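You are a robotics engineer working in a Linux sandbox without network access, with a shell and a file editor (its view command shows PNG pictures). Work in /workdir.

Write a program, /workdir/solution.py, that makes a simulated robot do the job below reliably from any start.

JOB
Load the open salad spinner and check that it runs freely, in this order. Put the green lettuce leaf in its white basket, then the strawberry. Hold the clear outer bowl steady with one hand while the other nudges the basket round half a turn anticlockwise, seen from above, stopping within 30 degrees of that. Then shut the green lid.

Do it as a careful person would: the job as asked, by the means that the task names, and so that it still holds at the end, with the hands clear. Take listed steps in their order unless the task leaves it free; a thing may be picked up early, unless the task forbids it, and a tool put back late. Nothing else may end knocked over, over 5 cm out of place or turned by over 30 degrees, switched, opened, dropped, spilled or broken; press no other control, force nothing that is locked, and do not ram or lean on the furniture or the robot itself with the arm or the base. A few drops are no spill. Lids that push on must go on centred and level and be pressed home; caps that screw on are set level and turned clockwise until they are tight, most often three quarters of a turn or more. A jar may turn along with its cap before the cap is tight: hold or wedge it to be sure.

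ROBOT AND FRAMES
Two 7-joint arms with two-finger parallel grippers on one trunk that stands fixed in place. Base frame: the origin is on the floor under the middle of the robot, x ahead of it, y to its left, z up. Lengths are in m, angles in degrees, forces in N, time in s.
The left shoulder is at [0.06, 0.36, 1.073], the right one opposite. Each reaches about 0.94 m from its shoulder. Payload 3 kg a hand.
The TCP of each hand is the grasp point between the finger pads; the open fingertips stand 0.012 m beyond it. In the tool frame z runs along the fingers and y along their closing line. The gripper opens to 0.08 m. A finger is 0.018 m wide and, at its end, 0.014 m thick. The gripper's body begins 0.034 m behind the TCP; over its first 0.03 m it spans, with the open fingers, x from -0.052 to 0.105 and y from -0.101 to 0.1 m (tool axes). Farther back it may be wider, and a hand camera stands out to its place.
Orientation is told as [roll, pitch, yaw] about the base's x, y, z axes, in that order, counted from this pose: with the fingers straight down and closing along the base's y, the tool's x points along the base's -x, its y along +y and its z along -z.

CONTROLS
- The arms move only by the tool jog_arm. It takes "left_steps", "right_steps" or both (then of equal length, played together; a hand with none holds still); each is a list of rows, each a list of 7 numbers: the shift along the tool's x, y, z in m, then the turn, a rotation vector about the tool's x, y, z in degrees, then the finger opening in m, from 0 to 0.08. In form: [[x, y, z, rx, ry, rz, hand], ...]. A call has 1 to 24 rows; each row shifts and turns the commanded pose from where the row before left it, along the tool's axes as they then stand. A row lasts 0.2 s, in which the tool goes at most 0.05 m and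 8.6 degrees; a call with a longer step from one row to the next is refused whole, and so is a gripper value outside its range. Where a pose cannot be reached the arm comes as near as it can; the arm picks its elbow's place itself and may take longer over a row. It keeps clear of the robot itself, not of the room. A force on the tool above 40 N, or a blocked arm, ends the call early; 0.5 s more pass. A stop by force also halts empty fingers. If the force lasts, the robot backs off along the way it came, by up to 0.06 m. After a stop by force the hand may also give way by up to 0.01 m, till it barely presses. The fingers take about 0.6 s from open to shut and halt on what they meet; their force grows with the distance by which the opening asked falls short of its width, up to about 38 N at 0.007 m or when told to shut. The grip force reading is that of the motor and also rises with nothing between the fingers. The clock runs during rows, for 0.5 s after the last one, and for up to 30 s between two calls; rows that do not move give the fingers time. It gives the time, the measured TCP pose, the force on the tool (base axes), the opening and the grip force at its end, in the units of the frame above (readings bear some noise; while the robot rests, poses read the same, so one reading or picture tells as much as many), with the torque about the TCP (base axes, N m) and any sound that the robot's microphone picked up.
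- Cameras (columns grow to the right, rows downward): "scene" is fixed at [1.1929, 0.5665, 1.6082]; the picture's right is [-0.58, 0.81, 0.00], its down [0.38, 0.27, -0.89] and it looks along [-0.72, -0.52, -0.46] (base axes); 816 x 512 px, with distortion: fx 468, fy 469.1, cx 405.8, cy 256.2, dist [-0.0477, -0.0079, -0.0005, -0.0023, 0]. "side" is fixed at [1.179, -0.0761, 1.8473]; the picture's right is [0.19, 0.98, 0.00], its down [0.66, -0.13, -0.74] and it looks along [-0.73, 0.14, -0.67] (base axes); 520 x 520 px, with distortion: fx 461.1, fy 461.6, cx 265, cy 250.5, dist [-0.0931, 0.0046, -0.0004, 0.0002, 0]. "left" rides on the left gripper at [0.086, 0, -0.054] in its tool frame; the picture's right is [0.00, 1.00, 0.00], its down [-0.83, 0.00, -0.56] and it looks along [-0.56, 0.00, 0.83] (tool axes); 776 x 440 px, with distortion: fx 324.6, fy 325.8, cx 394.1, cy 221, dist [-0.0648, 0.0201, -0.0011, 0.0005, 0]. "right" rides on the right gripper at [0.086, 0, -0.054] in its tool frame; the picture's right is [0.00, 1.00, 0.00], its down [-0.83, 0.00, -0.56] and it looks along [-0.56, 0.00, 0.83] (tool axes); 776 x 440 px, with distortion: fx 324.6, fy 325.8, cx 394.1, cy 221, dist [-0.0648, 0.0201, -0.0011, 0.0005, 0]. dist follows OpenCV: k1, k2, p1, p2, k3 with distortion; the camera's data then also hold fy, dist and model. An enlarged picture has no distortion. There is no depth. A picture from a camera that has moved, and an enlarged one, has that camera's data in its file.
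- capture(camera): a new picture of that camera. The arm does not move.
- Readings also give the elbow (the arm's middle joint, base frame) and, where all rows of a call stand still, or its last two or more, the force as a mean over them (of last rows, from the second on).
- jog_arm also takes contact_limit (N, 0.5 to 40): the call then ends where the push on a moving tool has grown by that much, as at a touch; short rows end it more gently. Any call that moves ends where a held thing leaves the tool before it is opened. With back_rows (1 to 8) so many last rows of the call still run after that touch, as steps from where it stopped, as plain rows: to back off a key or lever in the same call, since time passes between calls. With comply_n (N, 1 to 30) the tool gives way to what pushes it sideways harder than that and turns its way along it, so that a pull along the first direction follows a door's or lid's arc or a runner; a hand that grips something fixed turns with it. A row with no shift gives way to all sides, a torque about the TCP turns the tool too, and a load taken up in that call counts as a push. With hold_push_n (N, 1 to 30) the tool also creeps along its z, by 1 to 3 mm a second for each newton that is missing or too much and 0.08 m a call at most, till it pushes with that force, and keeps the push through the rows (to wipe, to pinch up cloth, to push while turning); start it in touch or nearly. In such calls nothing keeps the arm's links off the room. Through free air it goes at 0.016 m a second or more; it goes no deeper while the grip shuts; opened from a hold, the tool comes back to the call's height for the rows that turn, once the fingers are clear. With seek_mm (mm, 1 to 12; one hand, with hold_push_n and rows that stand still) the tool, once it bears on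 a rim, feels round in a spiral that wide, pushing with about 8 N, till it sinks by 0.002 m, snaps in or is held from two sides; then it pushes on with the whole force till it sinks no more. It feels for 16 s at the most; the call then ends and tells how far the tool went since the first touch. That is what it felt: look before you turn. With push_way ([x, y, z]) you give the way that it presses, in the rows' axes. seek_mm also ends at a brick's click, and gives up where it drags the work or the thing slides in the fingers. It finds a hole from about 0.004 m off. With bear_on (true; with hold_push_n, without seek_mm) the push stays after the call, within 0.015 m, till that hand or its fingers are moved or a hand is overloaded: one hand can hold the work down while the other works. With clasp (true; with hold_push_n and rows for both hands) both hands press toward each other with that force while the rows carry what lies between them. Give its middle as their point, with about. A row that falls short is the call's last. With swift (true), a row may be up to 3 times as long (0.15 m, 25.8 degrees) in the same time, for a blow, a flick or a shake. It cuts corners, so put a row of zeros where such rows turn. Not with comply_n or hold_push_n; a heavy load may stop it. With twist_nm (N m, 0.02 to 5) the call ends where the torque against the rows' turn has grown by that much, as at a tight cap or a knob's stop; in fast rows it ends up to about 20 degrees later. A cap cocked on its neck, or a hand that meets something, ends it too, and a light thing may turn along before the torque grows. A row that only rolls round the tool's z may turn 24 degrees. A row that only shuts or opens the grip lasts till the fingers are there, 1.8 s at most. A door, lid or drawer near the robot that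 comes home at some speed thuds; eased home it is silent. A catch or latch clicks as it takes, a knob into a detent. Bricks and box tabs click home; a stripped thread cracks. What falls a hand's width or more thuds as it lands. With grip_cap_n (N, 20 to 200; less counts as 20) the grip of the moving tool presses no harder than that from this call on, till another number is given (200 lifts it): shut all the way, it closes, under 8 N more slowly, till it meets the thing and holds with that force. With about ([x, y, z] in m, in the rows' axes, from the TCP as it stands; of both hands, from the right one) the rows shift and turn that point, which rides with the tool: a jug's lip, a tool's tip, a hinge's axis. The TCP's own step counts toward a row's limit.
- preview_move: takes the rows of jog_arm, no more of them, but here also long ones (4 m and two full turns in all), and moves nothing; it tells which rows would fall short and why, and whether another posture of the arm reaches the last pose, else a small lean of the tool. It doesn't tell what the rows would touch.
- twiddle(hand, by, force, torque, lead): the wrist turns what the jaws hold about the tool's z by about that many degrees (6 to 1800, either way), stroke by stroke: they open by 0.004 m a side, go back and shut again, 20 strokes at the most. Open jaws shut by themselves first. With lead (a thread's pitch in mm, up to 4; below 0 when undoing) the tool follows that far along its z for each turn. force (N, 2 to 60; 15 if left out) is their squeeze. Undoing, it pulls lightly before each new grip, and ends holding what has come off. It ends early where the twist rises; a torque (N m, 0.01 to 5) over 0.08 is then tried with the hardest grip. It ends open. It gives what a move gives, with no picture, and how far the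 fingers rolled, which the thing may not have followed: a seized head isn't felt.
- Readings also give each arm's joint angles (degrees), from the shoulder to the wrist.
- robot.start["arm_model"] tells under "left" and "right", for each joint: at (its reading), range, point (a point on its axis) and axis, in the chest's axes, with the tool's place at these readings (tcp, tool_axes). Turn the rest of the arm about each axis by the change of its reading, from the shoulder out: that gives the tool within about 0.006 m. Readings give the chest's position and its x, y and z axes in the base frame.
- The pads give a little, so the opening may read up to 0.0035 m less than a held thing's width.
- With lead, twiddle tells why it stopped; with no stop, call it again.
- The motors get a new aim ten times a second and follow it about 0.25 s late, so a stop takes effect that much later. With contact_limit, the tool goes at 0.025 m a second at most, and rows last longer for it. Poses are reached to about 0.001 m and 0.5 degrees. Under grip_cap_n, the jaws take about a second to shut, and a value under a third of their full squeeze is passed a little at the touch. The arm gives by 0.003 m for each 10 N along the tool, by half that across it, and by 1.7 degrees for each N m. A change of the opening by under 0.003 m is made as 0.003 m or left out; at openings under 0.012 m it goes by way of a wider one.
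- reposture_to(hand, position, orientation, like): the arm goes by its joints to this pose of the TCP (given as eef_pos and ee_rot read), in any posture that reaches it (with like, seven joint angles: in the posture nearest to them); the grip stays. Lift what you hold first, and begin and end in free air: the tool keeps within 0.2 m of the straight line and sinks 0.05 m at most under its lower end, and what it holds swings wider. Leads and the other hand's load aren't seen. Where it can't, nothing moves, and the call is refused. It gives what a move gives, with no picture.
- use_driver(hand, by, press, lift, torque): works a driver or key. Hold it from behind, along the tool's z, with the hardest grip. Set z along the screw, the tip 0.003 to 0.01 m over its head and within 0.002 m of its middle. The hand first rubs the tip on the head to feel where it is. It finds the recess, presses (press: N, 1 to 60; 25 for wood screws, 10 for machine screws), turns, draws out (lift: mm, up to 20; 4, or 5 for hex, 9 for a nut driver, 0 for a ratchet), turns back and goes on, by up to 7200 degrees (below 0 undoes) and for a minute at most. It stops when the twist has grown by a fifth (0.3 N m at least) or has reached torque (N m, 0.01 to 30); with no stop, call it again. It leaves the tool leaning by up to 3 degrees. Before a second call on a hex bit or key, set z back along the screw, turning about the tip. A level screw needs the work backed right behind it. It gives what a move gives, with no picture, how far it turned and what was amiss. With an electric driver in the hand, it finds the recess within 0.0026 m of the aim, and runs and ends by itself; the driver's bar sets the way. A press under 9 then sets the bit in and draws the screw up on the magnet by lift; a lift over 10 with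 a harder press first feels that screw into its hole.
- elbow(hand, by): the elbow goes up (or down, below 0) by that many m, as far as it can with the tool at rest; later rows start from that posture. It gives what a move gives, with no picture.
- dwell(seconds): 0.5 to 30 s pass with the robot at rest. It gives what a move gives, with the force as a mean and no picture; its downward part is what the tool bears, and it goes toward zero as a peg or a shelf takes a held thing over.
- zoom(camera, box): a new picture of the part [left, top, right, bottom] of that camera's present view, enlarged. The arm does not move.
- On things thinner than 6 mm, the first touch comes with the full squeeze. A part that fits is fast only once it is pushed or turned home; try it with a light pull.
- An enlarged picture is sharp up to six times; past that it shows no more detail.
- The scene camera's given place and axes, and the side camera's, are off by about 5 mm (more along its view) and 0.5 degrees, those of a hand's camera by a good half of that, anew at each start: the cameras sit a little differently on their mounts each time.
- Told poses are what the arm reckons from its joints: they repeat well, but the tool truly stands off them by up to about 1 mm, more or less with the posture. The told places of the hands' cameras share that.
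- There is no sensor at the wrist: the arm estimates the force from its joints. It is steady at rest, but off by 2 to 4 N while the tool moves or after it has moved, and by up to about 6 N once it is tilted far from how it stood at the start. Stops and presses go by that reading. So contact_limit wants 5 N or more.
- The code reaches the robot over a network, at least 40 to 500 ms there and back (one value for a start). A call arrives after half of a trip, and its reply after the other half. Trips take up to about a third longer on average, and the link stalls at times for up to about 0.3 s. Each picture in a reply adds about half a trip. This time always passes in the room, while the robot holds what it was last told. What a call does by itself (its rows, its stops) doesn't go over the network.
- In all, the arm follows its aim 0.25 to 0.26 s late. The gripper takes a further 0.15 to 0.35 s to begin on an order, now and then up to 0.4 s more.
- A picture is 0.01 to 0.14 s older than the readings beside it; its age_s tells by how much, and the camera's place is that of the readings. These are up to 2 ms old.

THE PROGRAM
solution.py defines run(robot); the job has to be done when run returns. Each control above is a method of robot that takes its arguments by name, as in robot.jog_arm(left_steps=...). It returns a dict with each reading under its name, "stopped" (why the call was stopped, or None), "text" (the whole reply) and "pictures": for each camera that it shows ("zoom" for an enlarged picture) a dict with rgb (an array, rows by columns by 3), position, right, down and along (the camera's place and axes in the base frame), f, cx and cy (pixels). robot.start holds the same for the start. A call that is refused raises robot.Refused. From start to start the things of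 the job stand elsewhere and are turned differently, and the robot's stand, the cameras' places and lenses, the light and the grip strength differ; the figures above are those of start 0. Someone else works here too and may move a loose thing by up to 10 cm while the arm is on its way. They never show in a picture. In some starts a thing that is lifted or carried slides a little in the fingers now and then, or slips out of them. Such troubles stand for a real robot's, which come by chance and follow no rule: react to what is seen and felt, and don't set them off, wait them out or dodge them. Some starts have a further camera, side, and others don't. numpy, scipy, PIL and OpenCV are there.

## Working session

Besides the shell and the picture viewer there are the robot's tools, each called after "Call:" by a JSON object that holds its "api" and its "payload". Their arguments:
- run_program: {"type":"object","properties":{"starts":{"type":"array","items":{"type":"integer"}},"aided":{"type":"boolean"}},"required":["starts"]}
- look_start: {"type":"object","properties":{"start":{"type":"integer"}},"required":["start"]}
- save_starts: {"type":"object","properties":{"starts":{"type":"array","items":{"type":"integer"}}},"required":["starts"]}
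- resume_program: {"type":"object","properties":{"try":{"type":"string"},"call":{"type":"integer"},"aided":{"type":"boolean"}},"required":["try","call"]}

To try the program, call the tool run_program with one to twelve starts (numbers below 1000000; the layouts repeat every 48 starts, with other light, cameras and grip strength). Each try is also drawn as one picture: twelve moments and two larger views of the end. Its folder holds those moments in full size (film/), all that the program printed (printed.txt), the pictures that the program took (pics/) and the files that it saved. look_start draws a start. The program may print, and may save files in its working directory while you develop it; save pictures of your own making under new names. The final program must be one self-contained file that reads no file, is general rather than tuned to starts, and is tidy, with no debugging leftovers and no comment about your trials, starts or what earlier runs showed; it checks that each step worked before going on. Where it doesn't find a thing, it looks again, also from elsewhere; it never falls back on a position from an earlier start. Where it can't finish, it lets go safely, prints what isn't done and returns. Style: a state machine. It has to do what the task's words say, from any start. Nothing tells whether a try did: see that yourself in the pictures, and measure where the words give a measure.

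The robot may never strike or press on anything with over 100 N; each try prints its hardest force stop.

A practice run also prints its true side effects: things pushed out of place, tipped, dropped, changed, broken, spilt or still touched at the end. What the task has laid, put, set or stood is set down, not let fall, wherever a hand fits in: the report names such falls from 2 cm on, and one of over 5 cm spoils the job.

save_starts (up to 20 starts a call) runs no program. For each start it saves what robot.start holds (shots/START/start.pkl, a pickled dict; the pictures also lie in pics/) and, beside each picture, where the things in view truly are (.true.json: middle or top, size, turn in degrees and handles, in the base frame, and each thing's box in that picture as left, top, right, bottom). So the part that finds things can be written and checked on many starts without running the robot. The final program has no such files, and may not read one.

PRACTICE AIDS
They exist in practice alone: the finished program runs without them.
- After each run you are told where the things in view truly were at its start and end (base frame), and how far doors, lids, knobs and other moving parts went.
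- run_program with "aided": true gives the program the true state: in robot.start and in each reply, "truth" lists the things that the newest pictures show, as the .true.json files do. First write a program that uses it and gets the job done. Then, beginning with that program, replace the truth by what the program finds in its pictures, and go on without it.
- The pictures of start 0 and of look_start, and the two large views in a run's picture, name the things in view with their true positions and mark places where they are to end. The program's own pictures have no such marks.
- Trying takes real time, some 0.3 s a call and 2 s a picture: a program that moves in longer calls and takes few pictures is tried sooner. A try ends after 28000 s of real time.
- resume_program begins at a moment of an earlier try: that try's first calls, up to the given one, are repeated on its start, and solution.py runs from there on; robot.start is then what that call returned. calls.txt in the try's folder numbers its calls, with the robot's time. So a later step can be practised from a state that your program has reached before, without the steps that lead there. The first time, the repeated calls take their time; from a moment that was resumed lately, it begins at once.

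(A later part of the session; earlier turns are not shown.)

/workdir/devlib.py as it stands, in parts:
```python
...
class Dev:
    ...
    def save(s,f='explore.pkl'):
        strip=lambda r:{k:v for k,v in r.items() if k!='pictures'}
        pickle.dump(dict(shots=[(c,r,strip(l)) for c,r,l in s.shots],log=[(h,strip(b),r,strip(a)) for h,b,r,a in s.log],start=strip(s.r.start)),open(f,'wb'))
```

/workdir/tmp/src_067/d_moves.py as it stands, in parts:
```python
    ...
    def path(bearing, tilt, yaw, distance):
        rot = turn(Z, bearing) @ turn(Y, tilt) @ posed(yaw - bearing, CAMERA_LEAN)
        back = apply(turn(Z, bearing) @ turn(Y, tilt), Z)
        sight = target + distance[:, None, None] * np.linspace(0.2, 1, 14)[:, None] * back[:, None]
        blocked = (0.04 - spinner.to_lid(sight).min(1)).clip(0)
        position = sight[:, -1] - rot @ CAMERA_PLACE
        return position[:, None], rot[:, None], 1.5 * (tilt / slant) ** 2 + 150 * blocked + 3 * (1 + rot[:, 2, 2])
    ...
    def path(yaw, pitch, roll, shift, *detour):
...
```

Call:
{"api": "run_program", "payload": {"starts": [1095,1048,1051,1054,1057,1060,1066,1069,1073,1077,1083,1094]}}

```text
start 1095: the program ran to its end; ended at 393 s after 215 calls; force stops 0; side effects: none; picture: runs/069_start1095/film.png
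truly, at the start (base frame, m): lettuce leaf middle [0.789, -0.348, 0.904], turned -27.0 degrees; salad spinner basket top [0.727, 0.013, 0.916], turned 117.0 degrees; strawberry middle [0.804, 0.339, 0.914], turned -51.0 degrees; salad spinner middle [0.72, 0.01, 0.964], turned 117.0 degrees; salad spinner basket middle [0.727, 0.013, 0.947], turned to -0.0 degrees (shut 0.0, open 360.0); salad spinner lid middle [0.572, -0.064, 1.158], turned to 105.0 degrees (shut 0.0, open 105.0); salad spinner crank middle [0.54, -0.08, 1.103], turned to -0.0 degrees (shut 0.0, open 360.0)
truly, at the end (base frame, m): salad spinner middle [0.719, 0.006, 0.964], turned 114.0 degrees; salad spinner basket middle [0.726, 0.01, 0.947], turned to 179.7 degrees (shut 0.0, open 360.0); salad spinner lid middle [0.727, 0.01, 1.029], turned to -0.0 degrees (shut 0.0, open 105.0)
truly, parts that move: salad spinner basket turns from 0 (shut) to 360 (open) degrees: -0 at the start, -0 to -0 on the way, -0 at the end; salad spinner lid turns from 0 (shut) to 105 (open) degrees: 105 at the start, -0 to 105 on the way, -0 at the end; salad spinner crank turns from 0 (shut) to 360 (open) degrees: -0 at the start, -0.1 to 0.1 on the way, -0.1 at the end; cutlery top drawer slides from 0 (shut) to 380 (open) mm: 0 at the start, 0 to 0 on the way, 0 at the end; salad spinner basket turns from 0 (shut) to 360 (open) degrees: 0.2 at the start, 0.2 to 0.2 on the way, 0.2 at the end; salad spinner basket turns from 0 (shut) to 360 (open) degrees: 0.2 at the start, -0.1 to 179.3 on the way, 179.1 at the end; salad spinner basket turns from 0 (shut) to 360 (open) degrees: 179.4 at the start, 179.4 to 179.7 on the way, 179.7 at the end; salad spinner basket turns from 0 (shut) to 360 (open) degrees: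 179.7 at the start, 179.7 to 179.7 on the way, 179.7 at the end
The job is done.

start 1048: the program ran to its end; ended at 360 s after 195 calls; force stops 0; side effects: none; picture: runs/069_start1048/film.png
truly, at the start (base frame, m): lettuce leaf middle [0.722, -0.305, 0.904], turned -170.0 degrees; salad spinner basket top [0.658, 0.098, 0.916], turned 176.0 degrees; strawberry middle [0.602, 0.386, 0.914], turned 0.0 degrees; salad spinner middle [0.657, 0.091, 0.964], turned 176.0 degrees; salad spinner basket middle [0.658, 0.098, 0.947], turned to 0.0 degrees (shut 0.0, open 360.0); salad spinner lid middle [0.647, -0.074, 1.158], turned to 105.0 degrees (shut 0.0, open 105.0); salad spinner crank middle [0.644, -0.11, 1.103], turned to -0.0 degrees (shut 0.0, open 360.0)
truly, at the end (base frame, m): lettuce leaf middle [0.614, 0.104, 0.92], turned 1.0 degrees; salad spinner basket top [0.658, 0.108, 0.916], turned 0.0 degrees; strawberry middle [0.686, 0.073, 0.93], turned 111.0 degrees; salad spinner middle [0.658, 0.1, 0.964], turned 176.0 degrees; salad spinner basket middle [0.658, 0.108, 0.947], turned to 184.2 degrees (shut 0.0, open 360.0); salad spinner lid middle [0.658, 0.11, 1.029], turned to -0.0 degrees (shut 0.0, open 105.0)
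truly, parts that move: salad spinner basket turns from 0 (shut) to 360 (open) degrees: 0 at the start, -0.2 to 0 on the way, -0.2 at the end; salad spinner lid turns from 0 (shut) to 105 (open) degrees: 105 at the start, -0 to 105 on the way, -0 at the end; salad spinner crank turns from 0 (shut) to 360 (open) degrees: -0 at the start, -0 to -0 on the way, 0 at the end; cutlery top drawer slides from 0 (shut) to 380 (open) mm: 0 at the start, 0 to 0 on the way, 0 at the end; salad spinner basket turns from 0 (shut) to 360 (open) degrees: -0.2 at the start, -0.3 to 182.9 on the way, 182.6 at the end; salad spinner basket turns from 0 (shut) to 360 (open) degrees: 183.1 at the start, 183.1 to 183.1 on the way, 183.1 at the end; salad spinner basket turns from 0 (shut) to 360 (open) degrees: 184 at the start, 184 to 184 on the way, 184 at the end; salad spinner basket turns from 0 (shut) to 360 (open) degrees: 184.2 at the start, 184.2 to 184.2 on the way, 184.2 at the end
pick: the lettuce leaf has been moved
The job is done.

start 1051: the program ran to its end; ended at 331 s after 177 calls; force stops 0; side effects: none; picture: runs/069_start1051/film.png
truly, at the start (base frame, m): lettuce leaf middle [0.782, -0.343, 0.904], turned 15.0 degrees; salad spinner basket top [0.655, 0.086, 0.916], turned -135.0 degrees; strawberry middle [0.811, 0.306, 0.914], turned 47.0 degrees; salad spinner middle [0.66, 0.081, 0.964], turned -135.0 degrees; salad spinner basket middle [0.655, 0.086, 0.947], turned to -0.0 degrees (shut 0.0, open 360.0); salad spinner lid middle [0.778, -0.036, 1.158], turned to 105.0 degrees (shut 0.0, open 105.0)
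truly, at the end (base frame, m): salad spinner middle [0.657, 0.085, 0.964], turned -134.0 degrees; salad spinner basket middle [0.652, 0.09, 0.947], turned to 177.5 degrees (shut 0.0, open 360.0); salad spinner lid middle [0.65, 0.091, 1.029], turned to -0.0 degrees (shut 0.0, open 105.0)
truly, parts that move: salad spinner basket turns from 0 (shut) to 360 (open) degrees: -0 at the start, -0 to -0 on the way, -0 at the end; salad spinner lid turns from 0 (shut) to 105 (open) degrees: 105 at the start, -0 to 105 on the way, -0 at the end; salad spinner crank turns from 0 (shut) to 360 (open) degrees: -0 at the start, -0.3 to -0 on the way, -0.2 at the end; cutlery top drawer slides from 0 (shut) to 380 (open) mm: 0 at the start, 0 to 0 on the way, 0 at the end; cutlery second drawer slides from 0 (shut) to 380 (open) mm: 0 at the start, 0 to 0 on the way, 0 at the end; salad spinner basket turns from 0 (shut) to 360 (open) degrees: -0 at the start, -0.8 to 177.2 on the way, 177.1 at the end; bottle capper ram slides from -2 (shut) to 54 (open) mm: -0 at the start, -0 to -0 on the way, -0 at the end; soda maker locking bolt slides from 0 (shut) to 22 (open) mm: 0 at the start, 0 to 0 on the way, 0 at the end
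The job is done.

start 1054: the program ran to its end; ended at 346 s after 189 calls; force stops 0; side effects: none; picture: runs/069_start1054/film.png
truly, at the start (base frame, m): lettuce leaf middle [0.77, -0.347, 0.904], turned 134.0 degrees; salad spinner basket top [0.78, 0.001, 0.916], turned 3.0 degrees; strawberry middle [0.872, 0.334, 0.914], turned -123.0 degrees; salad spinner middle [0.78, 0.008, 0.964], turned 3.0 degrees; salad spinner basket middle [0.78, 0.001, 0.947], turned to 0.0 degrees (shut 0.0, open 360.0); salad spinner lid middle [0.771, 0.174, 1.158], turned to 105.0 degrees (shut 0.0, open 105.0)
truly, at the end (base frame, m): lettuce leaf middle [0.742, -0.01, 0.92], turned -154.0 degrees; salad spinner middle [0.779, 0.005, 0.964], turned 2.0 degrees; salad spinner basket middle [0.779, -0.003, 0.947], turned to 181.7 degrees (shut 0.0, open 360.0); salad spinner lid middle [0.779, -0.005, 1.029], turned to -0.0 degrees (shut 0.0, open 105.0); food dehydrator heat dial middle [0.31, 0.866, 1.137], turned to 0.0 degrees (shut 0.0, open 180.0)
truly, parts that move: salad spinner basket turns from 0 (shut) to 360 (open) degrees: 0 at the start, 0 to 181.8 on the way, 181.8 at the end; salad spinner lid turns from 0 (shut) to 105 (open) degrees: 105 at the start, -0 to 105 on the way, -0 at the end; food dehydrator heat dial turns from 0 (shut) to 180 (open) degrees: 0 at the start, 0 to 0 on the way, 0 at the end; salad spinner crank turns from 0 (shut) to 360 (open) degrees: -0 at the start, -0 to 0.1 on the way, 0.1 at the end; cutlery top drawer slides from 0 (shut) to 380 (open) mm: 0 at the start, 0 to 0 on the way, 0 at the end; cutlery second drawer slides from 0 (shut) to 380 (open) mm: 0 at the start, 0 to 0 on the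 way, 0 at the end; salad spinner basket turns from 0 (shut) to 360 (open) degrees: -0 at the start, -0.1 to 181.5 on the way, 181.5 at the end; salad spinner basket turns from 0 (shut) to 360 (open) degrees: 181.8 at the start, 181.8 to 181.8 on the way, 181.8 at the end
The job is done.

start 1057: the program ran to its end; ended at 406 s after 220 calls; force stops 0; side effects: none; picture: runs/069_start1057/film.png
truly, at the start (base frame, m): lettuce leaf middle [0.637, -0.223, 0.904], turned -78.0 degrees; salad spinner basket top [0.706, 0.12, 0.916], turned -90.0 degrees; strawberry middle [0.541, 0.183, 0.914], turned -139.0 degrees; salad spinner middle [0.713, 0.12, 0.964], turned -90.0 degrees; salad spinner basket middle [0.706, 0.12, 0.947], turned to 0.0 degrees (shut 0.0, open 360.0); salad spinner lid middle [0.879, 0.12, 1.158], turned to 105.0 degrees (shut 0.0, open 105.0)
truly, at the end (base frame, m): lettuce leaf middle [0.697, 0.088, 0.92], turned -104.0 degrees; strawberry middle [0.702, 0.164, 0.93], turned 123.0 degrees; salad spinner middle [0.709, 0.126, 0.964], turned -86.0 degrees; salad spinner basket middle [0.702, 0.125, 0.947], turned to 179.0 degrees (shut 0.0, open 360.0); salad spinner lid middle [0.7, 0.125, 1.029], turned to -0.0 degrees (shut 0.0, open 105.0)
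truly, parts that move: salad spinner basket turns from 0 (shut) to 360 (open) degrees: 0 at the start, -0.4 to 178.7 on the way, 178.6 at the end; salad spinner lid turns from 0 (shut) to 105 (open) degrees: 105 at the start, -0 to 105 on the way, -0 at the end; salad spinner crank turns from 0 (shut) to 360 (open) degrees: 0 at the start, -1.1 to 0 on the way, -1.1 at the end; salad spinner basket turns from 0 (shut) to 360 (open) degrees: 0 at the start, 0 to 179 on the way, 179 at the end; cutlery top drawer slides from 0 (shut) to 380 (open) mm: 0 at the start, 0 to 0 on the way, 0 at the end; cutlery second drawer slides from 0 (shut) to 380 (open) mm: 0 at the start, 0 to 0 on the way, 0 at the end; salad spinner basket turns from 0 (shut) to 360 (open) degrees: 178.6 at the start, 178.5 to 178.6 on the way, 178.5 at the end; soda maker locking bolt slides from 0 (shut) to 22 (open) mm: 0 at the start, 0 to 0 on the way, 0 at the end
pick: the lettuce leaf has been moved
place: the lettuce leaf has slipped out
The job is done.

start 1060: the program ran to its end; ended at 365 s after 190 calls; force stops 0; side effects: none; picture: runs/069_start1060/film.png
truly, at the start (base frame, m): lettuce leaf middle [0.766, -0.307, 0.904], turned 139.0 degrees; salad spinner basket top [0.681, 0.028, 0.916], turned 81.0 degrees; strawberry middle [0.588, 0.298, 0.914], turned -34.0 degrees; salad spinner middle [0.674, 0.029, 0.964], turned 81.0 degrees; salad spinner basket middle [0.681, 0.028, 0.947], turned to -0.0 degrees (shut 0.0, open 360.0); salad spinner lid middle [0.51, 0.054, 1.158], turned to 105.0 degrees (shut 0.0, open 105.0); salad spinner crank middle [0.475, 0.059, 1.103], turned to -0.0 degrees (shut 0.0, open 360.0)
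truly, at the end (base frame, m): lettuce leaf middle [0.723, 0.006, 0.92], turned 147.0 degrees; salad spinner middle [0.677, 0.025, 0.964], turned 80.0 degrees; salad spinner basket middle [0.684, 0.024, 0.947], turned to 177.5 degrees (shut 0.0, open 360.0); salad spinner lid middle [0.686, 0.024, 1.029], turned to -0.0 degrees (shut 0.0, open 105.0)
truly, parts that move: salad spinner basket turns from 0 (shut) to 360 (open) degrees: -0 at the start, -0.1 to -0 on the way, -0.1 at the end; salad spinner lid turns from 0 (shut) to 105 (open) degrees: 105 at the start, -0 to 105 on the way, -0 at the end; salad spinner crank turns from 0 (shut) to 360 (open) degrees: -0 at the start, -0 to 0.1 on the way, 0.1 at the end; cutlery top drawer slides from 0 (shut) to 380 (open) mm: 0 at the start, 0 to 0 on the way, 0 at the end; food dehydrator heat dial turns from 0 (shut) to 180 (open) degrees: 0 at the start, 0 to 0 on the way, 0 at the end; food dehydrator door turns from 0 (shut) to 110 (open) degrees: 0 at the start, 0 to 0 on the way, 0 at the end; salad spinner basket turns from 0 (shut) to 360 (open) degrees: -0.1 at the start, -0.1 to 177.5 on the way, 177.5 at the end; salad spinner basket turns from 0 (shut) to 360 (open) degrees: -0.1 at the start, -0.1 to 177.4 on the way, 177.4 at the end
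shut: the left arm took another posture
The job is done.

start 1066: the program ran to its end; ended at 461 s after 240 calls; force stops 0; side effects: none; picture: runs/069_start1066/film.png
truly, at the start (base frame, m): lettuce leaf middle [0.553, -0.31, 0.904], turned 113.0 degrees; salad spinner basket top [0.649, -0.029, 0.916], turned 38.0 degrees; strawberry middle [0.518, 0.229, 0.914], turned 103.0 degrees; salad spinner middle [0.644, -0.023, 0.964], turned 38.0 degrees; salad spinner basket middle [0.649, -0.029, 0.947], turned to -0.0 degrees (shut 0.0, open 360.0); salad spinner lid middle [0.542, 0.107, 1.158], turned to 105.0 degrees (shut 0.0, open 105.0); salad spinner crank middle [0.52, 0.135, 1.103], turned to -0.0 degrees (shut 0.0, open 360.0)
truly, at the end (base frame, m): salad spinner middle [0.643, -0.04, 0.964], turned 32.0 degrees; salad spinner basket middle [0.647, -0.047, 0.947], turned to 180.2 degrees (shut 0.0, open 360.0); salad spinner lid middle [0.648, -0.048, 1.029], turned to -0.0 degrees (shut 0.0, open 105.0)
truly, parts that move: salad spinner basket turns from 0 (shut) to 360 (open) degrees: -0 at the start, -0.2 to -0 on the way, -0.2 at the end; salad spinner lid turns from 0 (shut) to 105 (open) degrees: 105 at the start, -0 to 105 on the way, -0 at the end; salad spinner crank turns from 0 (shut) to 360 (open) degrees: -0 at the start, -0 to 0.5 on the way, 0.5 at the end; cutlery top drawer slides from 0 (shut) to 380 (open) mm: 0 at the start, 0 to 0 on the way, 0 at the end; cutlery second drawer slides from 0 (shut) to 380 (open) mm: 0 at the start, 0 to 0 on the way, 0 at the end; salad spinner basket turns from 0 (shut) to 360 (open) degrees: -0.2 at the start, -0.2 to -0.1 on the way, -0.1 at the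 end; salad spinner basket turns from 0 (shut) to 360 (open) degrees: 2.9 at the start, 2.9 to 2.9 on the way, 2.9 at the end; salad spinner basket turns from 0 (shut) to 360 (open) degrees: 4.6 at the start, 4.6 to 4.6 on the way, 4.6 at the end
pick: the lettuce leaf has been moved
nudge: the right hand fell short
The job is done.

start 1069: the program ran to its end; ended at 344 s after 197 calls; force stops 0; side effects: none; picture: runs/069_start1069/film.png
truly, at the start (base frame, m): lettuce leaf middle [0.805, -0.265, 0.904], turned 96.0 degrees; salad spinner basket top [0.781, -0.065, 0.916], turned -177.0 degrees; strawberry middle [0.683, 0.195, 0.914], turned 88.0 degrees; salad spinner middle [0.781, -0.072, 0.964], turned -177.0 degrees; salad spinner basket middle [0.781, -0.065, 0.947], turned to -0.0 degrees (shut 0.0, open 360.0); salad spinner lid middle [0.791, -0.238, 1.158], turned to 105.0 degrees (shut 0.0, open 105.0)
truly, at the end (base frame, m): strawberry middle [0.807, -0.042, 0.93], turned 69.0 degrees; salad spinner middle [0.78, -0.071, 0.964], turned -176.0 degrees; salad spinner basket middle [0.78, -0.064, 0.947], turned to 173.1 degrees (shut 0.0, open 360.0); salad spinner lid middle [0.78, -0.062, 1.029], turned to -0.0 degrees (shut 0.0, open 105.0); food dehydrator heat dial middle [0.16, 0.816, 1.137], turned to 0.0 degrees (shut 0.0, open 180.0)
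truly, parts that move: salad spinner basket turns from 0 (shut) to 360 (open) degrees: -0 at the start, -0.3 to 173 on the way, 173 at the end; salad spinner lid turns from 0 (shut) to 105 (open) degrees: 105 at the start, -0 to 105 on the way, -0 at the end; food dehydrator heat dial turns from 0 (shut) to 180 (open) degrees: 0 at the start, 0 to 0 on the way, 0 at the end; salad spinner crank turns from 0 (shut) to 360 (open) degrees: -0 at the start, -0 to -0 on the way, 0 at the end; cutlery top drawer slides from 0 (shut) to 380 (open) mm: 0 at the start, 0 to 0 on the way, 0 at the end; cutlery second drawer slides from 0 (shut) to 380 (open) mm: 0 at the start, 0 to 0 on the way, 0 at the end; soda maker locking bolt slides from 0 (shut) to 22 (open) mm: 0 at the start, 0 to 0 on the way, 0 at the end; bottle capper ram slides from -2 (shut) to 54 (open) mm: -0 at the start, -0 to -0 on the way, -0 at the end
The job is done.

start 1073: the program ran to its end; ended at 359 s after 178 calls; force stops 0; side effects: none; picture: runs/069_start1073/film.png
truly, at the start (base frame, m): lettuce leaf middle [0.565, -0.283, 0.904], turned 68.0 degrees; salad spinner basket top [0.725, 0.033, 0.916], turned -18.0 degrees; strawberry middle [0.938, 0.303, 0.914], turned 102.0 degrees; salad spinner middle [0.727, 0.04, 0.964], turned -18.0 degrees; salad spinner basket middle [0.725, 0.033, 0.947], turned to 0.0 degrees (shut 0.0, open 360.0); salad spinner lid middle [0.778, 0.198, 1.158], turned to 105.0 degrees (shut 0.0, open 105.0)
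truly, at the end (base frame, m): lettuce leaf middle [0.735, -0.008, 0.92], turned 96.0 degrees; salad spinner basket top [0.726, 0.032, 0.916], turned 155.0 degrees; salad spinner middle [0.728, 0.039, 0.964], turned -18.0 degrees; salad spinner basket middle [0.726, 0.032, 0.947], turned to 173.8 degrees (shut 0.0, open 360.0); salad spinner lid middle [0.725, 0.03, 1.029], turned to -0.0 degrees (shut 0.0, open 105.0)
truly, parts that move: salad spinner basket turns from 0 (shut) to 360 (open) degrees: 0 at the start, 0 to 173.7 on the way, 173.6 at the end; salad spinner lid turns from 0 (shut) to 105 (open) degrees: 105 at the start, -0 to 105 on the way, -0 at the end; salad spinner crank turns from 0 (shut) to 360 (open) degrees: -0 at the start, -0.1 to -0 on the way, -0.1 at the end; cutlery top drawer slides from 0 (shut) to 380 (open) mm: 0 at the start, 0 to 0 on the way, 0 at the end; soda maker locking bolt slides from 0 (shut) to 22 (open) mm: 0 at the start, 0 to 0 on the way, 0 at the end; bottle capper ram slides from -2 (shut) to 54 (open) mm: -0 at the start, -0 to -0 on the way, -0 at the end; bottle capper lever turns from 0 (shut) to 100 (open) degrees: -0 at the start, -0 to -0 on the way, -0 at the end; butter churn crank turns from 0 (shut) to 360 (open) degrees: 0 at the start, 0 to 0 on the way, 0 at the end
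pick: the strawberry has been moved
The job is done.

start 1077: the program ran to its end; ended at 456 s after 223 calls; force stops 0; side effects: none; picture: runs/069_start1077/film.png
truly, at the start (base frame, m): lettuce leaf middle [0.733, -0.27, 0.904], turned -46.0 degrees; salad spinner basket top [0.655, 0.193, 0.916], turned 9.0 degrees; strawberry middle [0.741, 0.407, 0.914], turned 150.0 degrees; salad spinner middle [0.654, 0.2, 0.964], turned 9.0 degrees; salad spinner basket middle [0.655, 0.193, 0.947], turned to -0.0 degrees (shut 0.0, open 360.0); salad spinner lid middle [0.628, 0.364, 1.158], turned to 105.0 degrees (shut 0.0, open 105.0); salad spinner crank middle [0.622, 0.399, 1.103], turned to -0.0 degrees (shut 0.0, open 360.0)
truly, at the end (base frame, m): lettuce leaf middle [0.62, 0.207, 0.92], turned -17.0 degrees; salad spinner basket top [0.651, 0.191, 0.916], turned -176.0 degrees; strawberry middle [0.658, 0.148, 0.93], turned -96.0 degrees; salad spinner middle [0.65, 0.198, 0.964], turned 8.0 degrees; salad spinner basket middle [0.651, 0.191, 0.947], turned to 176.6 degrees (shut 0.0, open 360.0); salad spinner lid middle [0.651, 0.189, 1.029], turned to -0.0 degrees (shut 0.0, open 105.0)
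truly, parts that move: salad spinner basket turns from 0 (shut) to 360 (open) degrees: -0 at the start, -0 to -0 on the way, -0 at the end; salad spinner lid turns from 0 (shut) to 105 (open) degrees: 105 at the start, -0 to 105 on the way, -0 at the end; salad spinner crank turns from 0 (shut) to 360 (open) degrees: -0 at the start, -0.3 to -0 on the way, 0 at the end; cutlery top drawer slides from 0 (shut) to 380 (open) mm: 0 at the start, 0 to 0 on the way, 0 at the end; salad spinner basket turns from 0 (shut) to 360 (open) degrees: 0.2 at the start, 0.2 to 0.2 on the way, 0.2 at the end; salad spinner basket turns from 0 (shut) to 360 (open) degrees: 0.2 at the start, 0.2 to 0.2 on the way, 0.2 at the end; salad spinner basket turns from 0 (shut) to 360 (open) degrees: 0.2 at the start, 0.2 to 176.2 on the way, 176.1 at the end; salad spinner basket turns from 0 (shut) to 360 (open) degrees: 176.3 at the start, 176.3 to 176.8 on the way, 176.8 at the end
pick: the strawberry seems out of reach
pick: the strawberry seems out of reach
pick: no clear way for the left arm
pick: the strawberry seems out of reach
pick: the plan does not settle
The job is done.

start 1083: the program ran to its end; ended at 286 s after 155 calls; force stops 0; side effects: none; picture: runs/069_start1083/film.png
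truly, at the start (base frame, m): lettuce leaf middle [0.679, -0.363, 0.904], turned 71.0 degrees; salad spinner basket top [0.624, 0.117, 0.916], turned -130.0 degrees; strawberry middle [0.525, 0.399, 0.914], turned -95.0 degrees; salad spinner middle [0.63, 0.112, 0.964], turned -130.0 degrees; salad spinner basket middle [0.624, 0.117, 0.947], turned to 0.0 degrees (shut 0.0, open 360.0); salad spinner lid middle [0.755, 0.005, 1.158], turned to 105.0 degrees (shut 0.0, open 105.0)
truly, at the end (base frame, m): lettuce leaf middle [0.603, 0.086, 0.92], turned -112.0 degrees; strawberry middle [0.627, 0.157, 0.93], turned 51.0 degrees; salad spinner middle [0.627, 0.117, 0.964], turned -130.0 degrees; salad spinner basket middle [0.621, 0.122, 0.947], turned to 177.7 degrees (shut 0.0, open 360.0); salad spinner lid middle [0.62, 0.123, 1.029], turned to -0.0 degrees (shut 0.0, open 105.0)
truly, parts that move: salad spinner basket turns from 0 (shut) to 360 (open) degrees: 0 at the start, 0 to 0 on the way, -0 at the end; salad spinner lid turns from 0 (shut) to 105 (open) degrees: 105 at the start, -0 to 105 on the way, -0 at the end; cutlery top drawer slides from 0 (shut) to 380 (open) mm: 0 at the start, 0 to 0 on the way, 0 at the end; cutlery second drawer slides from 0 (shut) to 380 (open) mm: 0 at the start, 0 to 0 on the way, 0 at the end; salad spinner basket turns from 0 (shut) to 360 (open) degrees: -0 at the start, -0.3 to 177.7 on the way, 177.5 at the end; bottle capper ram slides from -2 (shut) to 54 (open) mm: -0 at the start, -0 to -0 on the way, -0 at the end; salad spinner basket turns from 0 (shut) to 360 (open) degrees: 177.7 at the start, 177.7 to 177.7 on the way, 177.7 at the end; salad spinner basket turns from 0 (shut) to 360 (open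) degrees: 177.7 at the start, 177.7 to 177.7 on the way, 177.7 at the end
pick: the lettuce leaf has been moved
The job is done.

start 1094: the program ran to its end; ended at 360 s after 164 calls; force stops 0; side effects: none; picture: runs/069_start1094/film.png
truly, at the start (base frame, m): lettuce leaf middle [0.574, -0.571, 0.904], turned 29.0 degrees; salad spinner basket top [0.626, -0.094, 0.916], turned -122.0 degrees; strawberry middle [0.791, 0.283, 0.914], turned 121.0 degrees; salad spinner middle [0.632, -0.098, 0.964], turned -122.0 degrees; salad spinner basket middle [0.626, -0.094, 0.947], turned to -0.0 degrees (shut 0.0, open 360.0); salad spinner lid middle [0.772, -0.187, 1.158], turned to 105.0 degrees (shut 0.0, open 105.0)
truly, at the end (base frame, m): lettuce leaf middle [0.602, -0.118, 0.92], turned -116.0 degrees; salad spinner middle [0.63, -0.094, 0.964], turned -122.0 degrees; salad spinner basket middle [0.624, -0.09, 0.947], turned to 179.1 degrees (shut 0.0, open 360.0); salad spinner lid middle [0.622, -0.089, 1.029], turned to -0.0 degrees (shut 0.0, open 105.0); food dehydrator heat dial middle [0.16, 0.866, 1.137], turned to 0.0 degrees (shut 0.0, open 180.0)
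truly, parts that move: salad spinner basket turns from 0 (shut) to 360 (open) degrees: -0 at the start, -0 to -0 on the way, 0 at the end; salad spinner lid turns from 0 (shut) to 105 (open) degrees: 105 at the start, -0 to 105 on the way, -0 at the end; salad spinner crank turns from 0 (shut) to 360 (open) degrees: -0 at the start, -0.3 to -0 on the way, -0.3 at the end; food dehydrator heat dial turns from 0 (shut) to 180 (open) degrees: 0 at the start, 0 to 0 on the way, 0 at the end; basin cupboard right door turns from 0 (shut) to 102 (open) degrees: 0 at the start, 0 to 0 on the way, 0 at the end; cutlery top drawer slides from 0 (shut) to 380 (open) mm: 0 at the start, 0 to 0 on the way, 0 at the end; cutlery second drawer slides from 0 (shut) to 380 (open) mm: 0 at the start, 0 to 0 on the way, 0 at the end; salad spinner basket turns from 0 (shut) to 360 (open) degrees: 0.1 at the start, 0.1 to 0.1 on the way, 0.1 at the end
pick: the lettuce leaf has been moved
The job is done.
```

```bash
cd /workdir && cmp solution.py tmp/final_069.py && cmp solution.py runs/069_start1066/solution.py && echo "solution.py is the file that ran" && python tmp/sheet.py 069 && sed -n 105,200p runs/069_start1066/calls.txt | tr '\n' ';' && echo && ls runs/069_start1066/pics | grep png | tr '\n' ' ' && echo && ls runs/069_start1057/pics | grep png | tr '\n' ' '
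```

```text
solution.py is the file that ran
105 166.2 s jog_arm;106 170.3 s reposture_to;107 171.7 s reposture_to;108 173.4 s reposture_to;109 175.0 s reposture_to;110 176.6 s reposture_to;111 178.2 s reposture_to;112 179.5 s reposture_to;113 180.9 s reposture_to;114 182.4 s reposture_to;115 182.5 s capture;116 188.0 s jog_arm;117 189.6 s jog_arm;118 192.3 s jog_arm;119 194.2 s reposture_to;120 196.0 s reposture_to;121 196.1 s capture;122 227.0 s reposture_to;123 229.3 s jog_arm;124 231.5 s reposture_to;125 233.1 s reposture_to;126 235.2 s reposture_to;127 236.9 s reposture_to;128 238.7 s reposture_to;129 238.8 s capture;130 242.6 s jog_arm;131 245.0 s jog_arm;132 248.6 s jog_arm;133 250.9 s reposture_to;134 252.8 s reposture_to;135 254.6 s reposture_to;136 256.0 s reposture_to;137 257.6 s reposture_to;138 260.3 s jog_arm;139 263.3 s jog_arm;140 264.1 s jog_arm;141 267.0 s jog_arm;142 269.8 s jog_arm;143 272.9 s jog_arm;144 275.5 s jog_arm;145 277.6 s jog_arm;146 279.4 s jog_arm;147 279.6 s capture;148 279.8 s capture;149 280.0 s capture;150 280.2 s capture;151 285.4 s reposture_to;152 286.7 s reposture_to;153 288.9 s reposture_to;154 291.1 s reposture_to;155 293.2 s reposture_to;156 294.7 s reposture_to;157 294.9 s capture;158 307.0 s reposture_to;159 308.9 s reposture_to;160 310.9 s reposture_to;161 312.1 s jog_arm;162 314.0 s reposture_to;163 315.7 s reposture_to;164 317.4 s reposture_to;165 317.5 s capture;166 321.3 s jog_arm;167 323.8 s jog_arm;168 326.2 s jog_arm;169 328.3 s reposture_to;170 330.2 s reposture_to;171 331.9 s reposture_to;172 333.5 s reposture_to;173 335.1 s reposture_to;174 337.7 s jog_arm;175 340.9 s jog_arm;176 341.7 s jog_arm;177 344.1 s jog_arm;178 346.9 s jog_arm;179 348.0 s jog_arm;180 350.4 s jog_arm;181 353.3 s jog_arm;182 354.3 s jog_arm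;183 356.7 s jog_arm;184 359.6 s jog_arm;185 360.6 s jog_arm;186 363.1 s jog_arm;187 365.9 s jog_arm;188 366.9 s jog_arm;189 369.4 s jog_arm;190 372.3 s jog_arm;191 373.3 s jog_arm;192 375.8 s jog_arm;193 378.6 s jog_arm;194 379.6 s jog_arm;195 382.1 s jog_arm;196 384.1 s reposture_to;197 385.9 s reposture_to;198 387.8 s reposture_to;199 389.5 s reposture_to;200 391.1 s jog_arm;
000_left.png 000_right.png 000_scene.png 000_side.png 008_right.png 011_right.png 014_scene.png 015_side.png 016_left.png 017_right.png 021_right.png 024_right.png 062_right.png 069_right.png 071_right.png 075_right.png 087_left.png 089_left.png 092_left.png 141_left.png 148_left.png 157_left.png 178_scene.png 179_side.png 180_left.png 181_right.png 189_right.png 198_left.png 241_left.png 258_right.png 259_scene.png 260_side.png 270_scene.png 271_side.png 272_left.png 273_right.png 276_right.png 
000_left.png 000_right.png 000_scene.png 000_side.png 008_right.png 010_right.png 014_scene.png 015_side.png 016_left.png 017_right.png 025_left.png 033_right.png 036_right.png 074_right.png 075_scene.png 076_side.png 077_left.png 078_right.png 082_right.png 085_right.png 128_right.png 135_right.png 144_left.png 146_left.png 148_left.png 186_left.png 192_left.png 195_left.png 235_left.png 241_left.png 250_scene.png 251_side.png 252_left.png 253_right.png 256_left.png 
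```

View /workdir/runs/069_start1066/film.png

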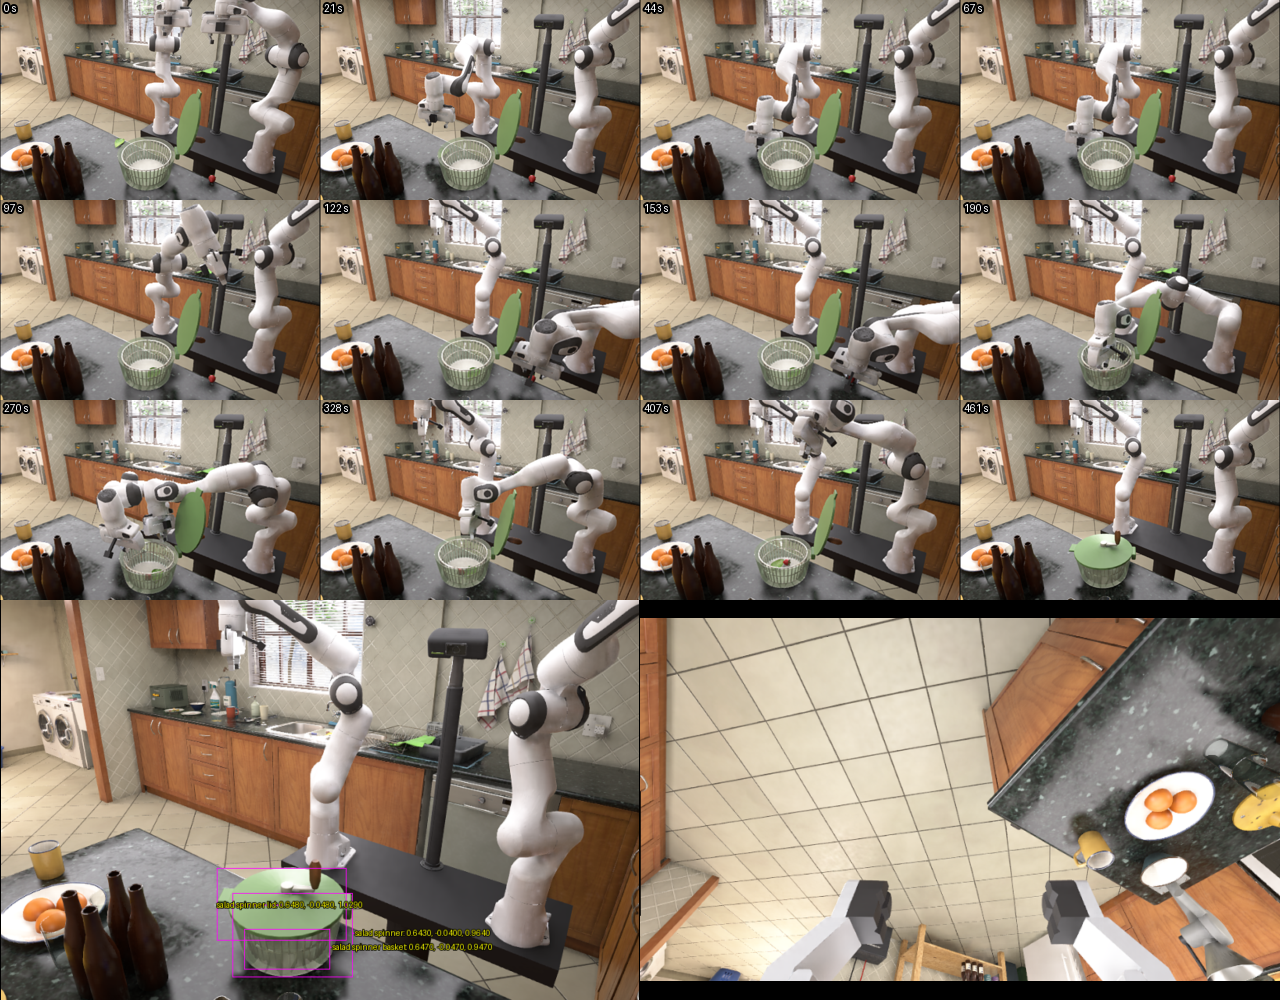

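```bash
cd /workdir && python - <<'E'
import glob, os
from PIL import Image, ImageDraw
d='runs/069_start1066/'
fs=[d+'pics/000_scene.png',glob.glob(d+'film/08_*')[0],d+'pics/178_scene.png',glob.glob(d+'film/09_*')[0]]
s=Image.new('RGB',(1800,1500))
for i,f in enumerate(fs):
    im=Image.open(f).convert('RGB'); print(f,im.size); w,h=im.size
    im=im.crop((int(w*.27),int(h*.28),int(w*.78),h)).resize((600,530),Image.LANCZOS)
    ImageDraw.Draw(im).text((2,0),os.path.basename(f),fill='yellow'); s.paste(im,(i%3*600,i//3*530))
for i,n in enumerate(['015_side','179_side']):
    im=Image.open(d+f'pics/{n}.png').convert('RGB').resize((530,530)); ImageDraw.Draw(im).text((2,0),n,fill='yellow'); s.paste(im,(600+i*600,530))
for i,n in enumerate(['074_right','075_scene','082_right']):
    im=Image.open(f'runs/069_start1057/pics/{n}.png').convert('RGB'); im.thumbnail((600,440)); ImageDraw.Draw(im).text((2,0),'1057 '+n,fill='yellow'); s.paste(im,(i*600,1070))
s.save('tmp/look069.png')
E
```

```text
runs/069_start1066/pics/000_scene.png (816, 512)
runs/069_start1066/film/08_270s.png (640, 400)
runs/069_start1066/pics/178_scene.png (816, 512)
runs/069_start1066/film/09_328s.png (640, 400)
```

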